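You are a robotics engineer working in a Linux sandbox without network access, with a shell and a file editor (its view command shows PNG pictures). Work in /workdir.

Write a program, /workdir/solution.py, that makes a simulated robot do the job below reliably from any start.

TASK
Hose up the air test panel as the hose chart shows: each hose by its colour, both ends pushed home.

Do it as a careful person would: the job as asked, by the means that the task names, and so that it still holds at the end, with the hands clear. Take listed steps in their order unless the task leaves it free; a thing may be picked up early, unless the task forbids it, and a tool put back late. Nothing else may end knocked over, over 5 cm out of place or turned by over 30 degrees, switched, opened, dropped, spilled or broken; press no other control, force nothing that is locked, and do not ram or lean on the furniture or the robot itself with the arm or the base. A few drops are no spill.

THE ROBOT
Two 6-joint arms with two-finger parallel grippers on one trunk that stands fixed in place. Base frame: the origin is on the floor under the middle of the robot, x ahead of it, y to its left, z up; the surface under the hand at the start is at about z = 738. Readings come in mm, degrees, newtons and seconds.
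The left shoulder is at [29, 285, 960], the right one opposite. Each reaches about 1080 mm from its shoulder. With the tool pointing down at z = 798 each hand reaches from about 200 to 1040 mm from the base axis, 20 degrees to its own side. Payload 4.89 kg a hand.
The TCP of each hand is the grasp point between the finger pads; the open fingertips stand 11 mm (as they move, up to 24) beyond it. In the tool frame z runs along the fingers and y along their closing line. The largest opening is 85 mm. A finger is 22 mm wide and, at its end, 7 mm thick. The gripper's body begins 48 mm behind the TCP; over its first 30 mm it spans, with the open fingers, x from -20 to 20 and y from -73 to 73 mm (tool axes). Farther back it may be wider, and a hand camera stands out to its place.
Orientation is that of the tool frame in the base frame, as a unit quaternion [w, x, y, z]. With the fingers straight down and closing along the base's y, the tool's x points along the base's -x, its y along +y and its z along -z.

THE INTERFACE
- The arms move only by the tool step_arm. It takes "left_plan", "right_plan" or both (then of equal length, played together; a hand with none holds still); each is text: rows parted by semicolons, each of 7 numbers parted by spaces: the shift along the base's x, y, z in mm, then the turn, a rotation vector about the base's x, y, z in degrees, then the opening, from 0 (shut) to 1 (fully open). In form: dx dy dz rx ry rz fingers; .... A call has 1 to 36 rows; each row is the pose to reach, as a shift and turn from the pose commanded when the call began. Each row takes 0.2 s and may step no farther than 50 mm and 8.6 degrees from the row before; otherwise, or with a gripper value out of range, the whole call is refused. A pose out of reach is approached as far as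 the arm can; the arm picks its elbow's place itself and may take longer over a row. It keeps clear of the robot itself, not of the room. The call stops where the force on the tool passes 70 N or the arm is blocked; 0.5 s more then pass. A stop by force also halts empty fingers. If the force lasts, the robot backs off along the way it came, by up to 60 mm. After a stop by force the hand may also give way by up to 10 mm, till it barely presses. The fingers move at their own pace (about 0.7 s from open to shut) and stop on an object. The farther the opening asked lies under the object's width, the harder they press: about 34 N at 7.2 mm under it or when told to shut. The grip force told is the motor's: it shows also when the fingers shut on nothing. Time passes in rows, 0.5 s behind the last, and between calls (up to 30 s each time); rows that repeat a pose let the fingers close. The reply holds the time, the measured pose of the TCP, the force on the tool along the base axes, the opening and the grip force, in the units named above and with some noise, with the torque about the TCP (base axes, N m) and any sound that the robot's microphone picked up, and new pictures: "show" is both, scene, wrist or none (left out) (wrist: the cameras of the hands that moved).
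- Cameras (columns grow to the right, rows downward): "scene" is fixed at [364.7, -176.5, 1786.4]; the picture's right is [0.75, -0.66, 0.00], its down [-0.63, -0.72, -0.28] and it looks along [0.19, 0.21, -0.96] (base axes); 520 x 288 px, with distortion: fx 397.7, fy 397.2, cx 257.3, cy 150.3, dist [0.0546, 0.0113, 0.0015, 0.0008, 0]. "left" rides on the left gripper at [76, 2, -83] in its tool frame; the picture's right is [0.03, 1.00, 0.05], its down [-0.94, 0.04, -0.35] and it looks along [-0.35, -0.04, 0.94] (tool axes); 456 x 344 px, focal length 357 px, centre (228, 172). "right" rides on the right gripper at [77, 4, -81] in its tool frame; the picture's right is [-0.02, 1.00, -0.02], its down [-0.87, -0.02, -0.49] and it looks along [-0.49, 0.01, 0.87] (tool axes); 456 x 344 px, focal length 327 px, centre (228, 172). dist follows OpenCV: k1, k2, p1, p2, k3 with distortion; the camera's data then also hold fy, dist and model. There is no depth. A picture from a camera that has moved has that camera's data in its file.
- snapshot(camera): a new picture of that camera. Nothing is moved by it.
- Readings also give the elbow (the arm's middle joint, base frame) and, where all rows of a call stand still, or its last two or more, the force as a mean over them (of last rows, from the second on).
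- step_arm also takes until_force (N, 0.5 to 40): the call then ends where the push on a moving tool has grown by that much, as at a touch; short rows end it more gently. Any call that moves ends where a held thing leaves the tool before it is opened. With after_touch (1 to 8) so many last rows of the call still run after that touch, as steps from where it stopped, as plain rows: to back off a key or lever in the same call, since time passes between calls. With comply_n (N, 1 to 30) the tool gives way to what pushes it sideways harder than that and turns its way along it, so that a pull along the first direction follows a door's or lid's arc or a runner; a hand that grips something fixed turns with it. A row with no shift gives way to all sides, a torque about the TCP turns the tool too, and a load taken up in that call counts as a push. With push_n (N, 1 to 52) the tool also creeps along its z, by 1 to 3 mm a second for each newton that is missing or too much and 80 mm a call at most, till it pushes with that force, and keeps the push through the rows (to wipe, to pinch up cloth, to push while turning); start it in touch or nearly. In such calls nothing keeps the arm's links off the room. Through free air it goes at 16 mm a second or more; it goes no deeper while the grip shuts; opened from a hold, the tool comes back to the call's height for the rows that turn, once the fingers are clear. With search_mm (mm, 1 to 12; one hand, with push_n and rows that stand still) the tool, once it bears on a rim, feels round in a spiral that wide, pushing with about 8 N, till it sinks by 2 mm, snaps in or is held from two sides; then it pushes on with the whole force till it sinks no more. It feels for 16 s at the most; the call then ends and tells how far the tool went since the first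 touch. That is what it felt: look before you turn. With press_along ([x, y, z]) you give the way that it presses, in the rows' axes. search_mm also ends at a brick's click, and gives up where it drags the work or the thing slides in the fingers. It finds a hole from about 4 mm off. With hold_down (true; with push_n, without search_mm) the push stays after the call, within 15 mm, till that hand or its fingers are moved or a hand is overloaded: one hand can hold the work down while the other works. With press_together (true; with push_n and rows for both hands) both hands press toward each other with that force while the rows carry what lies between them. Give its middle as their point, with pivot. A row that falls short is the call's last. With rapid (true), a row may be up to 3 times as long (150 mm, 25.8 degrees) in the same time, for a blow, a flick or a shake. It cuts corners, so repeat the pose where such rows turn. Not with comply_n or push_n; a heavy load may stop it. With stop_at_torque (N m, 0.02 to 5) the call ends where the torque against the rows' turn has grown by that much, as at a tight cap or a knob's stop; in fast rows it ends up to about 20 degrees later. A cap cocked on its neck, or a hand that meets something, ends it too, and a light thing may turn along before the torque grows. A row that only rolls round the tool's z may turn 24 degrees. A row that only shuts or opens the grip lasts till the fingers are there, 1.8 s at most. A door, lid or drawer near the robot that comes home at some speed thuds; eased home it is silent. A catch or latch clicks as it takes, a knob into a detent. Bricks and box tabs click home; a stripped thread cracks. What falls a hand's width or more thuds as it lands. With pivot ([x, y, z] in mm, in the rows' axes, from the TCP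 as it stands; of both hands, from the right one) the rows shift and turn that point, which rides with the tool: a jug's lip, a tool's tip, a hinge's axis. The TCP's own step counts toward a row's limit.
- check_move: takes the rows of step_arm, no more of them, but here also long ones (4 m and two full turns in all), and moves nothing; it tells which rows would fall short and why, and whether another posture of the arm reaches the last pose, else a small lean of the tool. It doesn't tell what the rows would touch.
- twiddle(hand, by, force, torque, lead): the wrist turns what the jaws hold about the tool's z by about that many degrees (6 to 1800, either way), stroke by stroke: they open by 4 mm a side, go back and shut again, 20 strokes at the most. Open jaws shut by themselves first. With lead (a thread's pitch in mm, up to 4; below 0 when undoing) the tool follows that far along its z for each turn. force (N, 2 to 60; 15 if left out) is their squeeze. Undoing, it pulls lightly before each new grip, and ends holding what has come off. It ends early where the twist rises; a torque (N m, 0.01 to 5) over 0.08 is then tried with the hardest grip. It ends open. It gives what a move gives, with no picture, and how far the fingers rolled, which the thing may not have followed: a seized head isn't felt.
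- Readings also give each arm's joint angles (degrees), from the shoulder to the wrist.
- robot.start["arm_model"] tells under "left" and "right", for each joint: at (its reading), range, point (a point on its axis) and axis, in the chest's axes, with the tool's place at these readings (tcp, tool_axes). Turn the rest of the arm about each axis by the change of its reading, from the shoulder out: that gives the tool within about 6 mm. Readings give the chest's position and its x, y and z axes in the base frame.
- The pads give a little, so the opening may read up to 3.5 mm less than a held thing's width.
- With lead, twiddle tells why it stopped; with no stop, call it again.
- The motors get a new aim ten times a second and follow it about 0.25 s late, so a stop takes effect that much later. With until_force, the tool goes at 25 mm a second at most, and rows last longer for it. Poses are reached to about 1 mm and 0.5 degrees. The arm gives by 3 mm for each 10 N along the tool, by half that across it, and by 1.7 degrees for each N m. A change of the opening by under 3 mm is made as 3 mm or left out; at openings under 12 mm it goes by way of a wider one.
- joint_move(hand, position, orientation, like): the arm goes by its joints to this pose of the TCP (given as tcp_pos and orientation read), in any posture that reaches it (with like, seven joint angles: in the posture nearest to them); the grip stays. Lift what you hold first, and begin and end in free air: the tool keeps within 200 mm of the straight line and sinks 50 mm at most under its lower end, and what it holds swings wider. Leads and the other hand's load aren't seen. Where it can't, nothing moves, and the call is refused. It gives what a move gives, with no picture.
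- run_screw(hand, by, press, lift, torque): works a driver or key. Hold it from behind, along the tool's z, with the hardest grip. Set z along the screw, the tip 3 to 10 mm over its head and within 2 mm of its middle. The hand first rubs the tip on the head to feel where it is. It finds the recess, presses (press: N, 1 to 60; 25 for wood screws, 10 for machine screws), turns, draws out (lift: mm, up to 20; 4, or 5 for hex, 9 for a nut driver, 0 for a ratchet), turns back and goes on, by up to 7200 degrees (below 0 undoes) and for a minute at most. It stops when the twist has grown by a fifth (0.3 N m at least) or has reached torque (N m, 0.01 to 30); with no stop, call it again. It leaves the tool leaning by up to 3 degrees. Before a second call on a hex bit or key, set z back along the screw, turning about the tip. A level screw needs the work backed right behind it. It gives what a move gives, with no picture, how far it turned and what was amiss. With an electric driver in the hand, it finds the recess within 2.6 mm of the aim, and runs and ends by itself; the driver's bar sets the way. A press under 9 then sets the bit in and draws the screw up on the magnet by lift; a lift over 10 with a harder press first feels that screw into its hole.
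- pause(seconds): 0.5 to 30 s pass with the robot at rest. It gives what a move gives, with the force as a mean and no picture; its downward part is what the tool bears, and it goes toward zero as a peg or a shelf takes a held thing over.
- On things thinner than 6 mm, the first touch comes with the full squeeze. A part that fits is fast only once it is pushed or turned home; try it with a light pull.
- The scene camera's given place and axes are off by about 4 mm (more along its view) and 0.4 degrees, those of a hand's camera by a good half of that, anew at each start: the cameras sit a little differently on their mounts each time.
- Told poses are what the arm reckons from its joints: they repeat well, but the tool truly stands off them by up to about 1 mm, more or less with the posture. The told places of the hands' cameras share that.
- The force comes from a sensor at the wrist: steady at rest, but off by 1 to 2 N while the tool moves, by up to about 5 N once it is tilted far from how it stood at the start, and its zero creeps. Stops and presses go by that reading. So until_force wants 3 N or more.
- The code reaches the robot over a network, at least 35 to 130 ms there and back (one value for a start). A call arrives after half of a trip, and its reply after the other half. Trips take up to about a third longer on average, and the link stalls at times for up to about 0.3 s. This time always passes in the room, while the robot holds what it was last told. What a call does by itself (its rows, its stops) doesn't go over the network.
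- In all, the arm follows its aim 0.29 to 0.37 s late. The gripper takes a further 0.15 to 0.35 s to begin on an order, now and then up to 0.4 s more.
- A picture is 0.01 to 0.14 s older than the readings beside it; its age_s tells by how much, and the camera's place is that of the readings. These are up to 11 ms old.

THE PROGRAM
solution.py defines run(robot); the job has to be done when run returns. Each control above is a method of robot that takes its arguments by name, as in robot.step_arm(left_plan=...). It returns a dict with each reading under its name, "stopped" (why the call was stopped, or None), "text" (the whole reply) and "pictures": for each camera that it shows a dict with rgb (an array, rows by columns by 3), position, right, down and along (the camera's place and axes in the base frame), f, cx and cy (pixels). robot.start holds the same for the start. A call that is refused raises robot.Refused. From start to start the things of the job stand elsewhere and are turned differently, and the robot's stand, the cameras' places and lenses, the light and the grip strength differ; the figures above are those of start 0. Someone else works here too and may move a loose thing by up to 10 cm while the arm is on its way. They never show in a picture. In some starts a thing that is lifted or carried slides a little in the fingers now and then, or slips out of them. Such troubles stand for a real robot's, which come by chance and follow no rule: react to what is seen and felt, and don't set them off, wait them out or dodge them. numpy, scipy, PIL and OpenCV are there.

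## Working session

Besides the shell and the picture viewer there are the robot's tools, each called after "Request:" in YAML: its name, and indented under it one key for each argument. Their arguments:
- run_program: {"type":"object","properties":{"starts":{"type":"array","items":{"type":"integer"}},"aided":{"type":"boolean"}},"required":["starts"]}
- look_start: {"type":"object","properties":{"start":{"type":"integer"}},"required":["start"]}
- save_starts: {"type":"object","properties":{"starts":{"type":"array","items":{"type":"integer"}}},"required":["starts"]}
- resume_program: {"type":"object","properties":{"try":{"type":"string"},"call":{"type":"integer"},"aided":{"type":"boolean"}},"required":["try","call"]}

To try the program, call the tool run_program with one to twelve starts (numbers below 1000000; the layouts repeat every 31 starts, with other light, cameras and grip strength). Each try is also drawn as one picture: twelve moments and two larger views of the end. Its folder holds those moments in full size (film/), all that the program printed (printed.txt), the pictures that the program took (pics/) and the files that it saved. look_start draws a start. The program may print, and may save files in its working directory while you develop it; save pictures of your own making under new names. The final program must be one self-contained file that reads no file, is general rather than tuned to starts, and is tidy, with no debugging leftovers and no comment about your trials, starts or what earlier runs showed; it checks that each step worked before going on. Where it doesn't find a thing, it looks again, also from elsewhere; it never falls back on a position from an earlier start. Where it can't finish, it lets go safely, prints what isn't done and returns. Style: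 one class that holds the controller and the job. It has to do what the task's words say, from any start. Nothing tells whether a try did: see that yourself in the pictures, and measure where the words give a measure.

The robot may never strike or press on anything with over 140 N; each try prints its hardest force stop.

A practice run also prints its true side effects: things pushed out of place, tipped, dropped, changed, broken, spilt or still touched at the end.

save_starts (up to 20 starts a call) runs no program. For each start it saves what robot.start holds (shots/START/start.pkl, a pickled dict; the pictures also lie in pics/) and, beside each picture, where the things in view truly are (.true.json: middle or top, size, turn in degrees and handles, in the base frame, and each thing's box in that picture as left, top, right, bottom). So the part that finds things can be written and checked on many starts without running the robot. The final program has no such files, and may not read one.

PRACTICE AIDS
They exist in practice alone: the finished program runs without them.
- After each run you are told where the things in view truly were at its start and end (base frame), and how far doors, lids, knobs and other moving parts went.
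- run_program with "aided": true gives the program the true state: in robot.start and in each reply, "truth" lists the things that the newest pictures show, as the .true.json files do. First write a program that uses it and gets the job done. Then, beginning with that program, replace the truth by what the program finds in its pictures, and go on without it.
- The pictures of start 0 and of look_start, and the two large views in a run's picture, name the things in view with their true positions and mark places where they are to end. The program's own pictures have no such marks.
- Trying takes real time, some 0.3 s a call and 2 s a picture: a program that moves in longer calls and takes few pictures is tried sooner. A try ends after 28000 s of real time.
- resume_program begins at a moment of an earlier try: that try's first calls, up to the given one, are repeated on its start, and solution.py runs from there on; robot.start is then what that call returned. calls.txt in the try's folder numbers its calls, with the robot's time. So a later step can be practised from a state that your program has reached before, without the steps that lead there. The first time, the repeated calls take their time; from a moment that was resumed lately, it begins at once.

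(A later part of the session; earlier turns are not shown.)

View /workdir/dev/a.png

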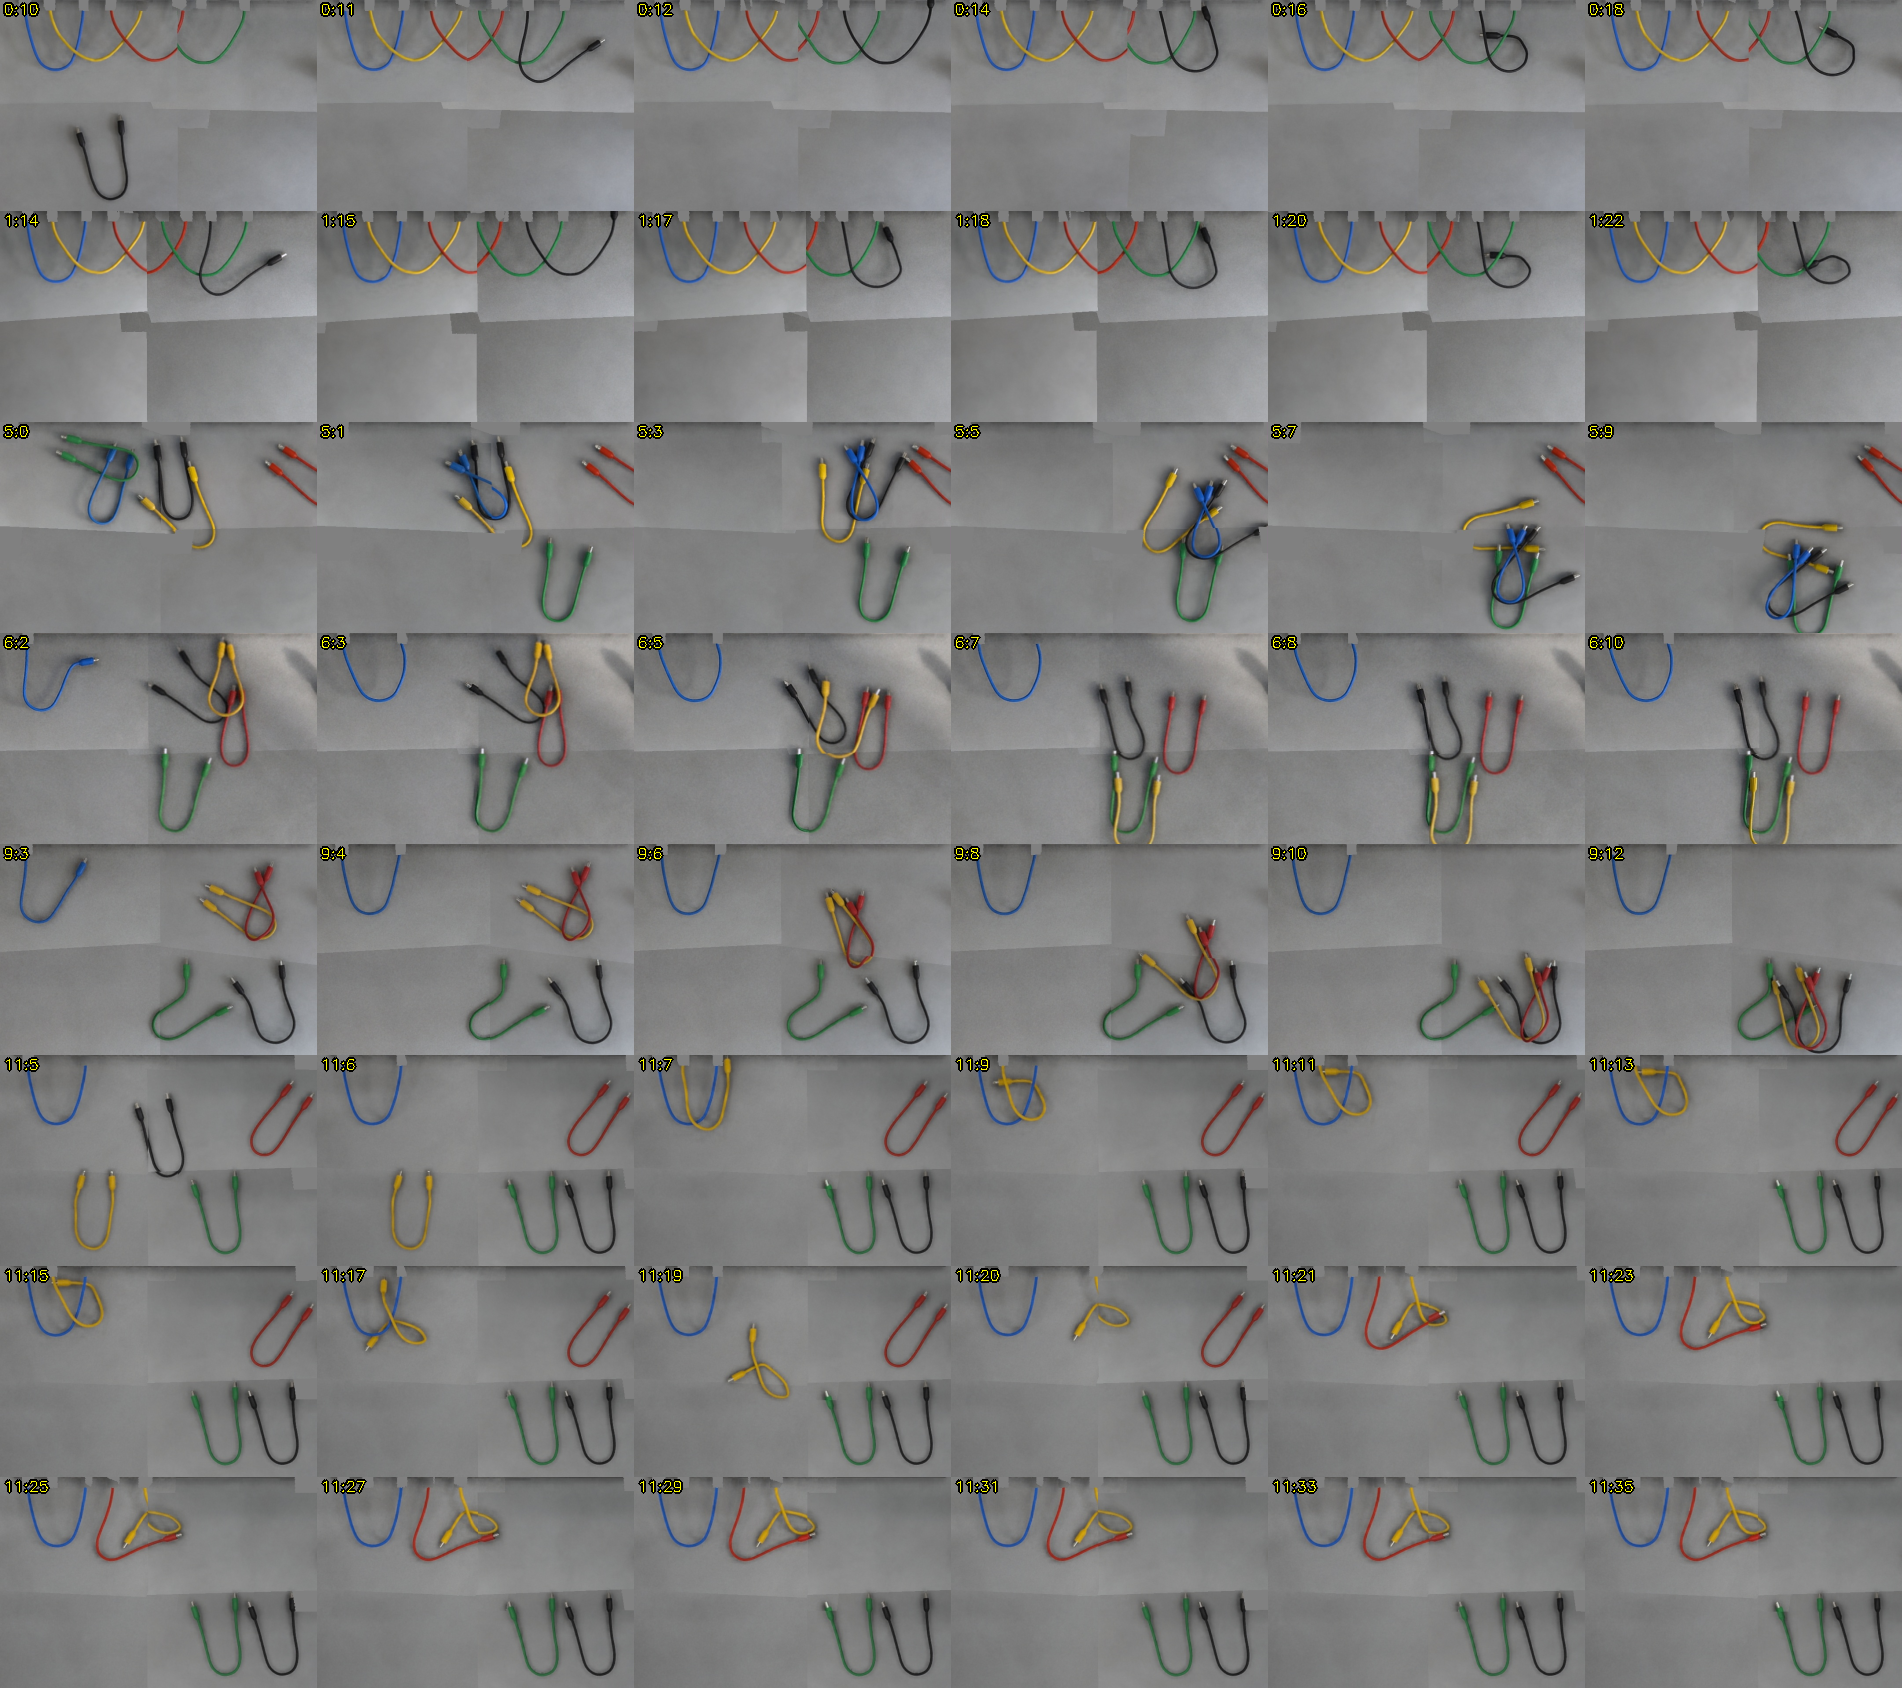

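```bash
cd /workdir && ls && ls src dev && wc -l src/* && cat src/a_head.py src/b_geom.py src/m_motion.py
```

```text
dev
pics
runs
shots
solution.py
src
start0
dev:
a.png
b.png
base.py
brief.sh
build.sh
c.png
hooks.py
maps.py
mont.py
run_collect.py
run_dev.py
run_exp1.py
run_park.py
s0.png
scenes.png
t1.py
t2.py
t3.py
t4.py
t5.py
t6.py
t7.py
t7b.py
t8.py
util.py
wr.png

src:
a_head.py
b_geom.py
c_panel.py
d_colour.py
e_chart.py
f_bench.py
g_plug.py
m_motion.py
n_look.py
o_plug.py
p_hose.py
q_push.py
r_job.py
   43 src/a_head.py
   85 src/b_geom.py
   79 src/c_panel.py
   30 src/d_colour.py
   24 src/e_chart.py
  118 src/f_bench.py
   60 src/g_plug.py
  174 src/m_motion.py
   46 src/n_look.py
   86 src/o_plug.py
  107 src/p_hose.py
   47 src/q_push.py
   37 src/r_job.py
  936 total
"""Hose up the air test panel as its chart shows.

Lengths are in mm, angles in degrees, forces in N. Places on the bench are given in the panel's
frame: s runs along the row of ports from the left one, d from the ports toward the robot, and
h up from the bench.
"""
from collections import Counter
from types import SimpleNamespace

import cv2
import numpy as np
from scipy import ndimage
from scipy.optimize import least_squares
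from scipy.spatial import cKDTree
from scipy.spatial.transform import Rotation

HANDS = ("left", "right")
SIDE = {"left": 1, "right": -1}
OTHER = {"left": "right", "right": "left"}
UP = np.array([0.0, 0.0, 1.0])
FULL_OPENING = 85.0

# The panel's design; its place and its exact measures are taken from the pictures.
PORT_PATTERN = np.array([0, 50, 120, 175, 240, 315, 365, 415, 490, 595], float)
PORT_HEIGHT = 45.0
COLLAR_DEPTH = 1.2          # from a collar's face to its middle
NOMINAL_BENCH = 738.0

# A plug's design, measured from the front of its sleeve; its size is taken from the pictures.
STEM = 14.0
SLEEVE_RADIUS, NECK_RADIUS, HOSE_RADIUS = 7.3, 4.1, 2.75
BARREL, SLEEVE = 24.5, 33.0

MAP_CORNER = np.array([-70, 0])     # the bench is mapped at 1 mm a pixel, from this (s, d) on
MAP_SIZE = np.array([720, 480])

PLUG_OPENING, HOSE_OPENING = 24.0, 20.0
GRIP_SETBACK = 14.0         # from a sleeve's front to the middle of the fingers
CARRY_HEIGHT = 235.0        # of a held plug whose hose hangs clear of the bench
LANDING_HEIGHT = 150.0      # of a held plug whose mate has come down on the bench
FITTED_DEPTH = 205.0        # how far a hose reaches out from the panel while it is fitted
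PARKING_ROW = 275.0         # d of the plugs of a hose that waits its turn
HARDEST_PUSH = 56.0

# ---------------------------------------------------------------------------- geometry

def unit(vector):
    return vector / np.linalg.norm(vector, axis=-1, keepdims=True)


def direction(yaw, rise=0.0):
    yaw, rise = np.radians([yaw, rise])
    return np.array([np.cos(yaw) * np.cos(rise), np.sin(yaw) * np.cos(rise), np.sin(rise)])


def attitude(yaw, pitch, roll=0.0):
    """Tool axes with the fingers down, leaning ahead by pitch and sideways by roll."""
    return Rotation.from_euler("ZXY", [yaw, roll, 180 - pitch], degrees=True)


def project(view, points):
    local = (np.asarray(points) - view.origin) @ view.axes
    return view.f * local[..., :2] / np.maximum(local[..., 2:], 1.0) + view.centre


def cast(view, pixels, z):
    """Where the rays through these pixels meet the level plane at height z."""
    flat = (np.asarray(pixels, float) - view.centre) / view.f
    rays = np.concatenate([flat, np.ones_like(flat[..., :1])], -1) @ view.axes.T
    return view.origin + rays * (z - view.origin[2]) / np.minimum(rays[..., 2:], -1e-3)


def sample(image, pixels):
    """Bilinear values of an image at a two-dimensional array of pixels; zero outside it."""
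    return cv2.remap(image.astype(np.float32), pixels.astype(np.float32), None, cv2.INTER_LINEAR)


def box_corners(xs, ys, zs):
    return np.array(np.meshgrid(xs, ys, zs), float).reshape(3, -1).T


def finger_length(opening):
    """How far the fingertips stand beyond the TCP."""
    return 24.8 - 13.8 * (max(opening, 0) / FULL_OPENING) ** 2.6


def finger_drop(turn, opening):
    """How far the fingers' lowest corner lies under the TCP."""
    half = opening / 2 + 7
    return -turn.apply(box_corners([-11, 11], [-half, half], [finger_length(opening)]))[:, 2].min()


def make_view(reply, hand):
    """A hand camera's picture as a pinhole view, with a mask of what the fingers leave free."""
    picture = reply["pictures"][hand]
    rgb, f = np.asarray(picture["rgb"]), picture["f"]
    cx, cy = picture["cx"], picture["cy"]
    if picture.get("dist") is not None:
        lens = np.array([[f, 0, cx], [0, picture.get("fy", f), cy], [0, 0, 1]])
        pinhole = np.array([[f, 0, cx], [0, f, cy], [0, 0, 1]])
        rgb = cv2.undistort(rgb, lens, np.asarray(picture["dist"], float), None, pinhole)
    view = SimpleNamespace(
        hand=hand, rgb=rgb.astype(np.float32), f=f, centre=np.array([cx, cy]) - 0.5,
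        origin=np.array(picture["position"], float),
        axes=np.array([picture["right"], picture["down"], picture["along"]], float).T)
    tcp, turn = pose_of(reply, hand)
    half = reply[hand + "_gripper_width"] / 2
    tip = finger_length(2 * half) + 5
    finger = np.vstack([box_corners([-14, 14], [half - 4, half + 12], [-15, tip]),
                        box_corners([-22, 22], [half - 10, half + 42], [-60, tip - 42])])
    view.free = np.ones(rgb.shape[:2], np.uint8)
    for side in (1, -1):
        outline = project(view, tcp + turn.apply(finger * [1, side, 1]))
        cv2.fillConvexPoly(view.free, cv2.convexHull(outline.astype(np.int32)), 0)
    return view


def remounted(view, correction):
    """The view with its camera shifted and turned in its own axes."""
    turn = Rotation.from_rotvec(correction[3:], degrees=True).as_matrix()
    return SimpleNamespace(**{**vars(view), "origin": view.origin + view.axes @ correction[:3],
                              "axes": view.axes @ turn})


def pose_of(reply, hand):
    return (np.array(reply[hand + "_tcp_pos"], float),
            Rotation.from_quat(np.roll(reply[hand + "_orientation"], -1)))


# ---------------------------------------------------------------------------- the job

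class HoseFitter:
    """Moves the two arms, and with them hoses up the panel."""

    def __init__(self, robot):
        self.robot = robot
        self.reply = robot.start
        self.aim = {hand: pose_of(robot.start, hand) for hand in HANDS}
        self.opening = dict.fromkeys(HANDS, FULL_OPENING)
        self.mount = {hand: np.zeros(6) for hand in HANDS}
        self.eye = {}
        for hand in HANDS:
            view, (tcp, turn) = make_view(robot.start, hand), self.aim[hand]
            ahead = turn.inv().apply(view.axes[:, 2])
            self.eye[hand] = (turn.inv().apply(view.origin - tcp), np.degrees(np.arctan2(-ahead[0], ahead[2])))
        self.panel = None
        self.chart = None           # the colour that belongs in each port
        self.filled = set()         # the ports that hold their plug
        self.surveys = 0
        self.moves = Counter()      # how often each hose has been shifted

    # ------------------------------------------------------------------------ moving

    def play(self, targets, step=40.0, settle=1, show="none", **options):
        """Move each hand of targets in a straight line to its (place, turn)."""
        ways = {hand: np.r_[place - self.aim[hand][0], (turn * self.aim[hand][1].inv()).as_rotvec(degrees=True)]
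                for hand, (place, turn) in targets.items()}
        count = max(int(max(np.linalg.norm(way[:3]) / step, np.linalg.norm(way[3:]) / 8.0)) + 1
                    for way in ways.values())
        count = min(count, 36 - settle)
        shares = np.minimum(np.arange(1, count + settle + 1) / count, 1)
        plans = {hand + "_plan": ";".join(
            " ".join(f"{value:.3f}" for value in (*share * way, self.opening[hand] / FULL_OPENING))
            for share in shares) for hand, way in ways.items()}
        self.reply = self.robot.step_arm(show=show, **plans, **options)
        reached = not self.reply["stopped"]
        for hand, target in targets.items():
            place, turn = pose_of(self.reply, hand)
            slack = 2.5 + 0.5 * np.linalg.norm(self.reply[hand + "_force"])
            if np.linalg.norm(place - target[0]) > slack or (turn * target[1].inv()).magnitude() > 0.1:
                reached = False
        for hand, target in targets.items():
            self.aim[hand] = target if reached else pose_of(self.reply, hand)
        return reached

    def move(self, hand, place=None, turn=None, **options):
        place = self.aim[hand][0] if place is None else np.asarray(place, float)
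        return self.play({hand: (place, self.aim[hand][1] if turn is None else turn)}, **options)

    def spare_reach(self, hand, place, turn):
        """How much farther the arm could stretch with its tool at this pose."""
        model = self.robot.start["arm_model"][hand]
        base, shoulder, _, elbow, wrist, knuckle, flange = np.array(model["point"])
        hinge, spindle = np.array(model["axis"])[[1, 5]]
        flange = knuckle + spindle * ((flange - knuckle) @ spindle)
        links = [np.linalg.norm(np.cross(b - a, hinge)) for a, b in ((shoulder, elbow), (elbow, wrist))]
        fingers = turn.apply(UP)
        point = (place - np.array(self.robot.start["chest position"]) - base
                 - np.linalg.norm(model["tcp"] - flange) * fingers)
        sideways = np.clip((flange - base) @ hinge / np.hypot(*point[:2]), -1, 1)
        hinge = direction(np.degrees(np.arctan2(point[1], point[0]) - np.arcsin(sideways)) + 90)
        point = point - np.linalg.norm(flange - knuckle) * unit(np.cross(fingers, hinge))
        return sum(links) - np.linalg.norm(np.cross(point, hinge))

    def rest_pose(self, hand):
        return np.array([430.0, SIDE[hand] * 520.0, 1080.0]), attitude(0, 0)

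    def best_hand(self, poses):
        """The hand that reaches all these poses most easily, or None."""
        spare = {hand: min(self.spare_reach(hand, *pose) for pose in poses) for hand in HANDS}
        hand = max(HANDS, key=spare.get)
        return hand if spare[hand] > 15 else None

    def make_room(self, hand):
        self.move(OTHER[hand], *self.rest_pose(OTHER[hand]))

    def set_fingers(self, hand, opening):
        """Open or shut the fingers; gives their width afterwards."""
        self.opening[hand] = opening
        self.move(hand, settle=4)
        return self.width(hand)

    def width(self, hand):
        return self.reply[hand + "_gripper_width"]

    def force(self, hand):
        return np.array(self.reply.get(hand + "_mean force", self.reply[hand + "_force"]), float)

    def rise(self, hand, by):
        self.move(hand, self.aim[hand][0] + by * UP, step=20)

    def touch_down(self, hand, place, turn):
        """Lower the fingers until they touch the bench about there; gives its height, or None."""
        self.move(hand, place + 80 * UP, turn)
        self.move(hand, place + 22 * UP, step=15, settle=2)
        self.move(hand, place - 7 * UP, step=1.7, until_force=5)
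        touch = pose_of(self.reply, hand)[0][2]
        dbg('  touch', hand, round(touch - place[2], 1), bool(self.reply["stopped"]))
        if not self.reply["stopped"] or touch > place[2] + 4:
            self.rise(hand, 120)
            return None
        self.move(hand, np.r_[place[:2], touch + 0.8], turn)
        return touch - finger_drop(turn, self.opening[hand])

    def at(self, s, d, h):
        """The place in the base frame of a place in the panel's frame."""
        s, d, h = (np.asarray(value, float)[..., None] for value in (s, d, h))
        return (self.panel.ports[0] + s * direction(self.panel.yaw - 90) - d * direction(self.panel.yaw)
                + (h - PORT_HEIGHT) * UP)

    # ------------------------------------------------------------------------ looking

    def viewpoint(self, hand, target, distance, slant, yaw):
        """The pose whose camera looks at target from that distance, slanted from straight down."""
        offset, lean = self.eye[hand]
        turn = attitude(yaw, slant - lean)
        return target - distance * direction(yaw, slant - 90) - turn.apply(offset), turn

    def look(self, targets):
        self.play(targets, settle=2, show="wrist")
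        views = []
        for hand in targets:
            reply = self.reply
            if hand not in reply["pictures"]:
                reply = {**reply, "pictures": self.robot.snapshot(camera=hand)["pictures"]}
            views.append(remounted(make_view(reply, hand), self.mount[hand]))
        return views

    def find_panel(self):
        """Find the row of blue collars roughly, from high up."""
        z = NOMINAL_BENCH + PORT_HEIGHT
        for x, y, slant in ((850, 170, 47), (930, 210, 52), (760, 200, 42), (900, 150, 45)):
            views = self.look({hand: self.viewpoint(hand, np.array([x, SIDE[hand] * y, z]), 500, slant, 0)
                               for hand in HANDS})
            row = match_port_row(np.vstack([blue_dots(view, z) for view in views]))
            if row is not None:
                origin, step = row
                self.panel = SimpleNamespace(
                    ports=np.r_[origin, z] + np.outer(PORT_PATTERN, np.r_[step, 0]),
                    yaw=np.degrees(np.arctan2(step[1], step[0])) + 90, spacing=PORT_PATTERN * np.linalg.norm(step))
                if self.measure_panel():
                    return True
        return False

    def measure_panel(self):
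        """Look at the collars closely from many sides; fix the ports and the cameras' mounts by them."""
        views = []
        middle = self.panel.spacing[-1] / 2
        for hand in HANDS:
            self.make_room(hand)
            for out, distance, slant, swing in ((230, 210, 42, 25), (230, 210, 66, -25), (130, 200, 50, -40),
                                                (90, 210, 66, 25), (30, 220, 42, 0), (-50, 230, 66, -20),
                                                (-150, 240, 58, -25)):
                target = self.at(middle - SIDE[hand] * out, 0, PORT_HEIGHT + 20)
                pose = self.viewpoint(hand, target, distance, slant, self.panel.yaw + SIDE[hand] * swing)
                if self.spare_reach(hand, *pose) > 15:
                    views += self.look({hand: pose})
        fit = self.panel
        for reach in (20, 8):
            sightings = []
            for view in views:
                found = {k: find_collar(view, port, direction(fit.yaw - 90), reach) for k, port in enumerate(fit.ports)}
                ports = [k for k in found if found[k] is not None]
                if ports:
                    sightings.append((view, ports, np.array([found[k] for k in ports])))
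            if len({k for _, ports, _ in sightings for k in ports}) < (len(PORT_PATTERN) if reach < 10 else 5):
                return False
            fit = adjust_panel(sightings, fit.ports[0], fit.yaw, fit.spacing)
        if fit.error > 1.5:
            return False
        self.panel, self.mount = fit, fit.mount
        return True
```

```bash
cd /workdir && cat src/n_look.py src/o_plug.py
```

```text
    def read_chart(self):
        """Read the chart behind the panel until two looks agree."""
        readings = []
        for hand, shift, distance, slant in (("right", 30, 470, 68), ("left", -30, 470, 68), ("left", -110, 470, 62),
                                             ("right", 110, 470, 62), ("right", 0, 560, 66), ("left", 0, 560, 66),
                                             ("left", 60, 400, 66), ("right", -60, 400, 66)):
            middle = self.at(self.panel.spacing[-1] / 2 + shift, -220, 210)
            self.make_room(hand)
            view, = self.look({hand: self.viewpoint(hand, middle, distance, slant, self.panel.yaw)})
            colours = chart_colours(view, middle, direction(self.panel.yaw - 90))
            if colours and colours in readings:
                self.chart = colours
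                return True
            readings.append(colours)
        return False

    def map_bench(self, views):
        """Where each hose lies according to these views; plugs that sit in their ports are left out."""
        for view in views:
            for s in self.panel.spacing[list(self.filled)]:
                corners = box_corners([s - 9, s + 9], [-5, SLEEVE + 5], [PORT_HEIGHT - 8, PORT_HEIGHT + 8])
                cv2.fillConvexPoly(view.free, cv2.convexHull(project(view, self.at(*corners.T)).astype(np.int32)), 0)
        d, s = np.indices(MAP_SIZE[::-1]) + MAP_CORNER[::-1, None, None]
        picture, seen = stitch(views, self.at(s, d, 6))
        masks = hose_masks(picture, seen)
        dbg_map(picture, seen, masks)
        return SimpleNamespace(masks=masks, clutter=np.any(list(masks.values()), axis=0))

    def survey(self):
        """Map the whole bench with both cameras, each time from slightly different places."""
        self.surveys += 1
        middle = self.panel.spacing[-1] / 2 + 30 * (self.surveys % 3 - 1)
        self.opening = dict.fromkeys(HANDS, FULL_OPENING)
        views = []
        for d, slant in ((320, 8), (50, 24)):
            views += self.look({hand: self.viewpoint(hand, self.at(middle - SIDE[hand] * 200, d, 0), 430, slant,
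                                                     self.panel.yaw) for hand in HANDS})
        return self.map_bench(views)

    def view_plug(self, hand, front, yaw):
        """Two close views of a plug, from behind its left and its right."""
        views = []
        for swing in (-32, 32):
            views += self.look({hand: self.viewpoint(hand, front + 25 * direction(yaw + swing), 225, 32, yaw + swing)})
        return views

    # ------------------------------------------------------------------------ handling plugs

    def has_room(self, bench, colour, plug):
        """Whether the fingers, the knuckles and the camera fit around a plug that lies on the bench."""
        def count(points, rear, front, inner, outer):
            x, y = turned(*(points - plug.spot).T, plug.angle)
            return ((rear < x) & (x < front) & (inner <= abs(y)) & (abs(y) < outer)).sum()

        border = np.zeros_like(bench.clutter)
        border[0] = border[:, -1] = True
        sleeves = box_corners(self.panel.spacing[list(self.filled)], np.arange(0, SLEEVE + 5, 5), [0])[:, :2]
        return (abs(plug.angle) <= 120
                and count(spots(bench.clutter & ~bench.masks[colour]), -28, -1, 0, 20) < 15
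                and count(spots(bench.masks[colour]), -28, -1, 12.5, 20) < 15
                and not count(sleeves, -50, 0, 0, 55)
                and not count(spots(border), -50, 3, 0, 46) and not count(spots(border), -145, 0, 0, 30))

    def grasp_pose(self, front, yaw, rise, pitch):
        """The pose with the fingertips on the bench on both sides of a sleeve."""
        turn = attitude(yaw, pitch)
        middle, fingers = front - GRIP_SETBACK * direction(yaw, rise), turn.apply(UP)
        z = self.at(0, 0, finger_drop(turn, PLUG_OPENING))[2]
        return middle + fingers * (z - middle[2]) / fingers[2], turn

    def plan_grasp(self, plug, goals):
        """The hand, and its least lean, to take a plug to these places; None where no hand reaches."""
        places = [(*plug.spot, 10), (*plug.spot, max(h for _, _, h in goals)), *goals]
        yaws = self.panel.yaw + np.r_[plug.angle, plug.angle, np.zeros(len(goals))]
        for pitch in (15, 20, 25, 30):
            hand = self.best_hand([(self.at(*place) - 20 * direction(yaw) + 20 * UP, attitude(yaw, pitch))
                                   for place, yaw in zip(places, yaws)])
            if hand:
                return hand, pitch
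        return None

    def pick_plug(self, colour, seen, hand, pitch):
        """Take up a plug that the survey showed; gives how it sits in the hand, or None."""
        front, yaw = self.at(*seen.spot, SLEEVE_RADIUS), self.panel.yaw + seen.angle
        self.make_room(hand)
        self.opening[hand] = PLUG_OPENING
        plug = fit_plug(self.view_plug(hand, front, yaw), colour, front, yaw)
        dbg('  plug', colour, hand, pitch, seen.spot, seen.angle, seen.side, plug and np.r_[plug.front - front, plug.yaw - self.panel.yaw, plug.rise, plug.size, plug.share])
        dbg_truth(self, hand, colour, False)
        if plug is None:
            return None
        bench = self.touch_down(hand, *self.grasp_pose(plug.front, plug.yaw, plug.rise, pitch + plug.rise))
        if bench is None:
            return None
        width = self.set_fingers(hand, 0)
        if abs(width - 2 * SLEEVE_RADIUS * plug.size) > 2.5:
            dbg('  bad width', width)
            self.let_go(hand, PLUG_OPENING)
            return None
        resting = bench + width / 2 + BARREL * max(direction(0, plug.rise)[2], 0)
        dbg('  width', width, 'z vision-rest', round(plug.front[2] - resting, 1), self.reply[hand + '_grasp_force'])
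        if plug.front[2] < resting + 2.5:
            plug.front[2] = resting
        place, turn = pose_of(self.reply, hand)
        grip = SimpleNamespace(hand=hand, pitch=pitch, width=width, stem=STEM * plug.size, side=seen.side,
                               front=turn.inv().apply(plug.front - place) * [1, 0, 1], colour=colour)
        dbg_hand(self, grip)
        return grip

    def carry(self, grip, way):
        """Bring the held plug, pointing at the panel, through these places; False if it is lost."""
        turn = attitude(self.panel.yaw, grip.pitch)
        for place in way:
            reached = self.move(grip.hand, self.at(*place) + self.panel.offset[grip.hand] - turn.apply(grip.front),
                                turn, step=20, settle=3 if place[2] == CARRY_HEIGHT else 0)
            if not reached:
                dbg('  carry short', place, self.reply['stopped'])
            if self.width(grip.hand) < grip.width - 2:
                dbg('  LOST', place, self.reply['text'][-200:])
                return False
        return True

    def lay_down(self, grip, s, d):
        """Lower the held plug to the bench there, away from its mate, and let go."""
        self.carry(grip, ((s + 25 * grip.side, d, LANDING_HEIGHT), (s, d, 40)))
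        self.move(grip.hand, self.aim[grip.hand][0] - 31 * UP, step=4, until_force=6)
        self.let_go(grip.hand, PLUG_OPENING)

    def let_go(self, hand, opening):
        self.set_fingers(hand, opening)
        self.rise(hand, 120)
```

```bash
cd /workdir && cat src/p_hose.py src/q_push.py src/r_job.py; cat dev/hooks.py dev/run_dev.py dev/build.sh dev/brief.sh
```

```text
    # ------------------------------------------------------------------------ making way

    def ports_of(self, colour):
        return [port for port, wanted in enumerate(self.chart) if wanted == colour]

    def loose_hoses(self):
        return [colour for colour in COLOURS if not self.filled.intersection(self.ports_of(colour))]

    def lying_on(self, bench, colour):
        return [other for other in self.loose_hoses()
                if other != colour and lies_on(bench.masks[other], bench.masks[colour])]

    def in_the_way(self, bench, colour):
        """The loose hoses that lie on this one or in front of its ports."""
        left, right = self.panel.spacing[self.ports_of(colour)]
        found = self.lying_on(bench, colour)
        for other in self.loose_hoses():
            s, d = spots(bench.masks[other]).T
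            if other != colour and ((left - 40 < s) & (s < max(right + 30, left + 200)) & (d < FITTED_DEPTH)).sum() > 60:
                found.append(other)
        return [other for other in dict.fromkeys(found) if self.moves[other] < 5]

    def parking_place(self, bench, colour, side):
        """The clearest (s, d) for the plug on that side of a hose, near the hose's ports."""
        room = distance_to(bench.clutter & ~bench.masks[colour])
        options = []
        for middle in range(20, int(self.panel.spacing[-1]) - 40, 10):
            for d in (PARKING_ROW - 20, PARKING_ROW, PARKING_ROW + 20):
                column, row = (np.array([middle, d]) - MAP_CORNER).astype(int)
                crowd = np.maximum(25 - room[row - 15:row + 170, column - 55:column + 55], 0).mean()
                cost = 600 * crowd + abs(middle - self.panel.spacing[self.ports_of(colour)].mean()) + abs(d - PARKING_ROW)
                options.append((cost, middle - 45 * side, d))
        return min(options)[1:]

    def park(self, bench, wanted):
        """Take the uppermost of the wanted hoses, or one that lies on them, to the parking row."""
        heap = list(wanted)
        for colour in heap:
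            heap += [other for other in self.lying_on(bench, colour) if other not in heap]
        colour = min(heap, key=lambda colour: 2.5 * bool(self.lying_on(bench, colour)) + self.moves[colour])
        self.moves[colour] += 1
        plugs = find_plugs(bench.masks[colour])
        dbg(' park', wanted, heap, colour)
        for plug in sorted(plugs, key=lambda plug: abs(plug.angle), reverse=self.moves[colour] % 2 == 0):
            s, d = self.parking_place(bench, colour, plug.side)
            above = (s + 25 * plug.side, d, CARRY_HEIGHT)
            plan = self.has_room(bench, colour, plug) and self.plan_grasp(plug, [above])
            if plan:
                grip = self.pick_plug(colour, plug, *plan)
                if grip:
                    self.rise(grip.hand, CARRY_HEIGHT)
                    if self.carry(grip, [above]):
                        self.lay_down(grip, s, d)
                return
        self.nudge(bench, colour, plugs)

    def nudge(self, bench, colour, plugs):
        """Draw a hose whose plug cannot be taken a short way toward open bench, holding it by its tube."""
        mask = bench.masks[colour]
        holds = find_holds(mask, bench.clutter)
        holds = holds[(holds[:, 0] < self.panel.spacing[-1] + 20) & (holds[:, 1] > 70)]
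        dbg(' nudge', colour, len(holds), [(p.spot, p.angle, p.side) for p in plugs])
        if not len(holds):
            return
        if colour in self.loose_hoses():
            head = np.mean([plug.spot for plug in plugs] or spots(mask)[:1], axis=0)
            hold = holds[np.linalg.norm(holds[:, :2] - head, axis=1).argmax()]
            pull = unit(hold[:2] - head)
            steps = np.array([direction(angle)[:2] for angle in range(0, 360, 15)])
            goals = np.clip(hold[:2] + 100 * steps, [30, 220], [self.panel.spacing[-1] - 50, 430])
            room = distance_to(bench.clutter & ~mask)[tuple((goals - MAP_CORNER).astype(int).T[::-1])]
            goal = goals[np.argmax(np.minimum(room, 100) + (goals - hold[:2]) @ pull)]
            swing = np.clip(-np.degrees(np.arctan2(*pull)), -70, 70)
        else:
            port = np.array([self.panel.spacing[self.ports_of(colour)[0]], 0])
            nearness = (-np.linalg.norm(holds[:, :2] - plugs[0].spot, axis=1) if plugs
                        else (holds[:, :2] - port) @ [1, 0.5])
            hold = holds[nearness.argmax()]
            goal, swing = port + [150, 190], 0
        self.draw_hose(colour, hold, goal, swing)

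    def draw_hose(self, colour, hold, goal, swing):
        """Grip a hose at hold, an (s, d, heading), draw it low to goal and turn it by swing on the way."""
        height = finger_length(HOSE_OPENING)
        start, end = self.at(*hold[:2], height), self.at(*goal, height + 6)
        hand = self.best_hand([(place + 80 * UP, attitude(0, 0)) for place in (start, end)])
        if hand is None:
            return
        self.make_room(hand)
        seen = self.map_bench(self.look({hand: self.viewpoint(hand, start, 250, 0, self.panel.yaw)}))
        holds = find_holds(seen.masks[colour], seen.clutter)
        gaps = np.linalg.norm(holds[:, :2] - hold[:2], axis=1)
        if not len(gaps) or gaps.min() > 45:
            dbg('  hose not there')
            return
        s, d, angle = holds[gaps.argmin()]
        yaw = self.panel.yaw + angle - 180 * round((angle + swing / 2) / 180)
        self.opening[hand] = HOSE_OPENING
        if self.touch_down(hand, self.at(s, d, height), attitude(yaw, 0)) is None:
            return
        if 1.5 < self.set_fingers(hand, 0) < 9:
            self.rise(hand, 30)
            self.move(hand, end + 25 * UP, attitude(yaw + swing, 0), step=15)
            self.move(hand, end, step=10)
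        dbg('  drawn', colour, hand, (s, d), goal, swing, self.width(hand))
        self.let_go(hand, HOSE_OPENING)

    # ------------------------------------------------------------------------ plugging in

    def push_home(self, grip, port):
        """Push the held plug into the port in small steps, yielding to side forces; True once it is fast."""
        hand, axes = grip.hand, sleeve_axes(self.panel.yaw, 0)
        seated = (self.at(self.panel.spacing[port], COLLAR_DEPTH, PORT_HEIGHT) + self.panel.offset[hand]
                  - self.aim[hand][1].apply(grip.front))
        for aside in ((0, 0), (0, 2.5), (0, -2.5), (2.5, 0), (-2.5, 0)):
            aim = np.array([-grip.stem - 5, *aside])
            self.move(hand, seated + axes @ aim, step=6, settle=3)
            unloaded, gap, snapped = self.force(hand), np.inf, False
            aim[0] += 4
            for _ in range(24):
                aim[0] += 2.5
                self.move(hand, seated + axes @ aim, step=1.5, settle=2)
                force = (self.force(hand) - unloaded) @ axes
                before, gap = gap, (seated - pose_of(self.reply, hand)[0]) @ axes[:, 0]
                snapped |= "heard: snap" in self.reply["text"]
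                dbg('    ', aim, (pose_of(self.reply, hand)[0] - seated) @ axes, force, np.array(self.reply[hand + '_torque']) @ axes, snapped, self.width(hand))
                if gap > grip.stem - 2.5 and -force[0] > 20:
                    break
                if snapped and gap < 4 and -force[0] > 25 and before - gap < 0.5:
                    self.move(hand, pose_of(self.reply, hand)[0] - 0.5 * axes[:, 0], step=3)
                    return True
                if -force[0] > HARDEST_PUSH - 6 or gap < -5:
                    self.move(hand, pose_of(self.reply, hand)[0] - 0.5 * axes[:, 0], step=3)
                    return False
                if gap < grip.stem - 1:
                    aim[1:] += np.clip(0.25 * force[1:], -1, 1)
            self.move(hand, seated + axes @ [-grip.stem - 5, *aside], step=3)
        return False

    def plug_in(self, grip, port):
        """Bring the held plug to its port and push it home; a hanging mate is set down to the right of it."""
        s, d = self.panel.spacing[port], 50
        if self.filled.intersection(self.ports_of(self.chart[port])):
            self.rise(grip.hand, 65)
            way = ((s, d, 75), (s, 30, PORT_HEIGHT))
        else:
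            self.rise(grip.hand, CARRY_HEIGHT)
            way = ((s + 90, d, CARRY_HEIGHT), (s + 90, d, LANDING_HEIGHT), (s + 50, d, 110), (s, 40, 75),
                   (s, 30, PORT_HEIGHT))
        if self.carry(grip, way) and dbg_hand(self, grip) and self.push_home(grip, port):
            self.filled.add(port)
        dbg('  plugged', port, port in self.filled, self.force(grip.hand))
        self.let_go(grip.hand, PLUG_OPENING)

    # ------------------------------------------------------------------------ the whole job

    def advance(self, port):
        """Look the bench over and do the next thing toward getting this port its plug."""
        colour, s = self.chart[port], self.panel.spacing[port]
        bench = self.survey()
        dbg('round', colour, port, 'call', len(self.robot.log) - 1, 't', self.reply['clock'])
        dbg_limit(self)
        blocking = self.in_the_way(bench, colour)
        if blocking:
            return self.park(bench, blocking)
        loose = colour in self.loose_hoses()
        goals = [(s, -18, PORT_HEIGHT), (s + 90, 50, CARRY_HEIGHT) if loose else (s, 50, 75)]
        plugs = find_plugs(bench.masks[colour])
        for plug in plugs:
            if (plug.side == 1 or not loose) and self.has_room(bench, colour, plug):
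                plan = self.plan_grasp(plug, goals)
                if plan:
                    grip = self.pick_plug(colour, plug, *plan)
                    return grip and self.plug_in(grip, port)
                dbg('  no reach')
        return self.park(bench, [colour]) if loose else self.nudge(bench, colour, plugs)

    def work(self):
        if not self.find_panel():
            print("Not done: the panel's ports were not found.")
        elif not self.read_chart():
            print("Not done: the hose chart could not be read.")
        else:
            dbg_panel(self)
            for colour in dict.fromkeys(self.chart):
                for port in self.ports_of(colour):
                    for _ in range(12):
                        if port not in self.filled:
                            self.advance(port)
        self.play({hand: self.rest_pose(hand) for hand in HANDS})


# ------------------------------------------------------------------ DEV HOOKS
import pickle, time as _time, traceback
np.set_printoptions(precision=2, suppress=True, linewidth=200)
_LOGF = []
def dbg(*a):
    if not _LOGF: _LOGF.append(open('dbg.txt', 'w'))
    print(*a, file=_LOGF[0], flush=True)
class Rec:
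    def __init__(s, r): s.r = r; s.start = r.start; s.Refused = r.Refused; s.log = [r.start]
    def __getattr__(s, n):
        def f(**k):
            o = getattr(s.r, n)(**k); o = dict(o); o['call'] = (n, k); s.log.append(o); return o
        return f
    def save(s):
        out = []
        for o in s.log:
            o = dict(o); o['pictures'] = {c: {**p, 'rgb': cv2.imencode('.png', p['rgb'])[1]} for c, p in o.get('pictures', {}).items()}; out.append(o)
        pickle.dump(out, open('log.pkl', 'wb'))
_N = [0]
def dbg_map(M, seen, ms):
    COL={'red':(0,0,255),'yellow':(0,255,255),'green':(0,200,0),'blue':(255,0,0),'black':(0,0,0)}
    a=M.clip(0,255)[:,:,::-1].astype('u1'); o=(a*0.3+150).astype('u1'); o[~seen]=(255,200,255)
    for c,m in ms.items(): o[m]=COL[c]
    cv2.imwrite('map%03d.jpg'%_N[0],np.hstack([a,o])); dbg(' map',_N[0]); _N[0]+=1
def dbg_panel(J):
    P=J.panel; dbg('panel',P.ports[0],round(P.yaw,2),P.offset['left'],round(P.error,2),J.chart); pickle.dump({**vars(P),'chart':J.chart},open('panel.pkl','wb'))
def to_panel(J,p):
    v=np.array(p)-J.panel.ports[0]; return np.array([v@direction(J.panel.yaw-90),-v@direction(J.panel.yaw),v[2]+45])
def dbg_truth(J, hand, colour, snap=True):
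    if 'truth' not in J.robot.start: return
    o = J.robot.snapshot(camera=hand) if snap else J.reply
    dbg('   truth', [(to_panel(J,t['centre']).round().astype(int).tolist(), round((t['yaw']+90-J.panel.yaw+180)%360-180), t['tilt']-90) for t in o.get('truth',[]) if t['name']==colour+' hose plug'], 'tcp', to_panel(J,J.aim[hand][0]).round())
def dbg_hand(J, g):
    if 'truth' not in J.robot.start: return True
    o = J.robot.snapshot(camera=g.hand); p, R = pose_of(J.reply, g.hand); o['grip'] = dict(vars(g)); o['reply'] = {k: v for k, v in J.reply.items() if k not in ('pictures', 'truth')}
    ts = [t for t in o.get('truth', []) if t['name'] == g.colour + ' hose plug']
    if ts:
        t = min(ts, key=lambda t: np.linalg.norm(p - t['centre'])); fr = np.array(t['centre']) + 0.2 * t['size'][2] * direction(t['yaw'] + 90, t['tilt'] - 90)
        ax = R.apply(attitude(0, g.pitch).inv().apply([1, 0, 0]))
        dbg('   inhand err', R.inv().apply(fr - p) - g.front, 'tilt', round(t['tilt'] - 90 - np.degrees(np.arcsin(ax[2])), 1), 'front', g.front)
    return True
_R = Counter()
def dbg_limit(J):
    _R[len(J.filled)] += 1
    if 'truth' in J.robot.start and (J.reply['clock'] > LIMIT or _R[len(J.filled)] > 7): raise RuntimeError('limit')
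LIMIT = 950
def run(robot):
    r=Rec(robot); J=HoseFitter(r)
    try: J.work()
    except Exception: dbg(traceback.format_exc()); print('EXC')
    print('filled',sorted(J.filled),'calls',len(r.log)); r.save()
#!/bin/bash
cd /workdir; cat src/*.py dev/hooks.py $1 > solution.py; python3 -c "import ast;ast.parse(open('/workdir/solution.py').read())"
#!/bin/bash
# one line per round
grep -v "^     \| map \|truth\|^  width\|^  File\|^    \|Traceback" /workdir/runs/$1/dbg.txt | grep -v "inhand\|touch.*True" | sed 's/np\.[a-z]*64//g; s/  */ /g; s/'"'"'//g' | tr -d '\n' | sed 's/round /\n/g' | cut -c1-${2:-190}; echo
```

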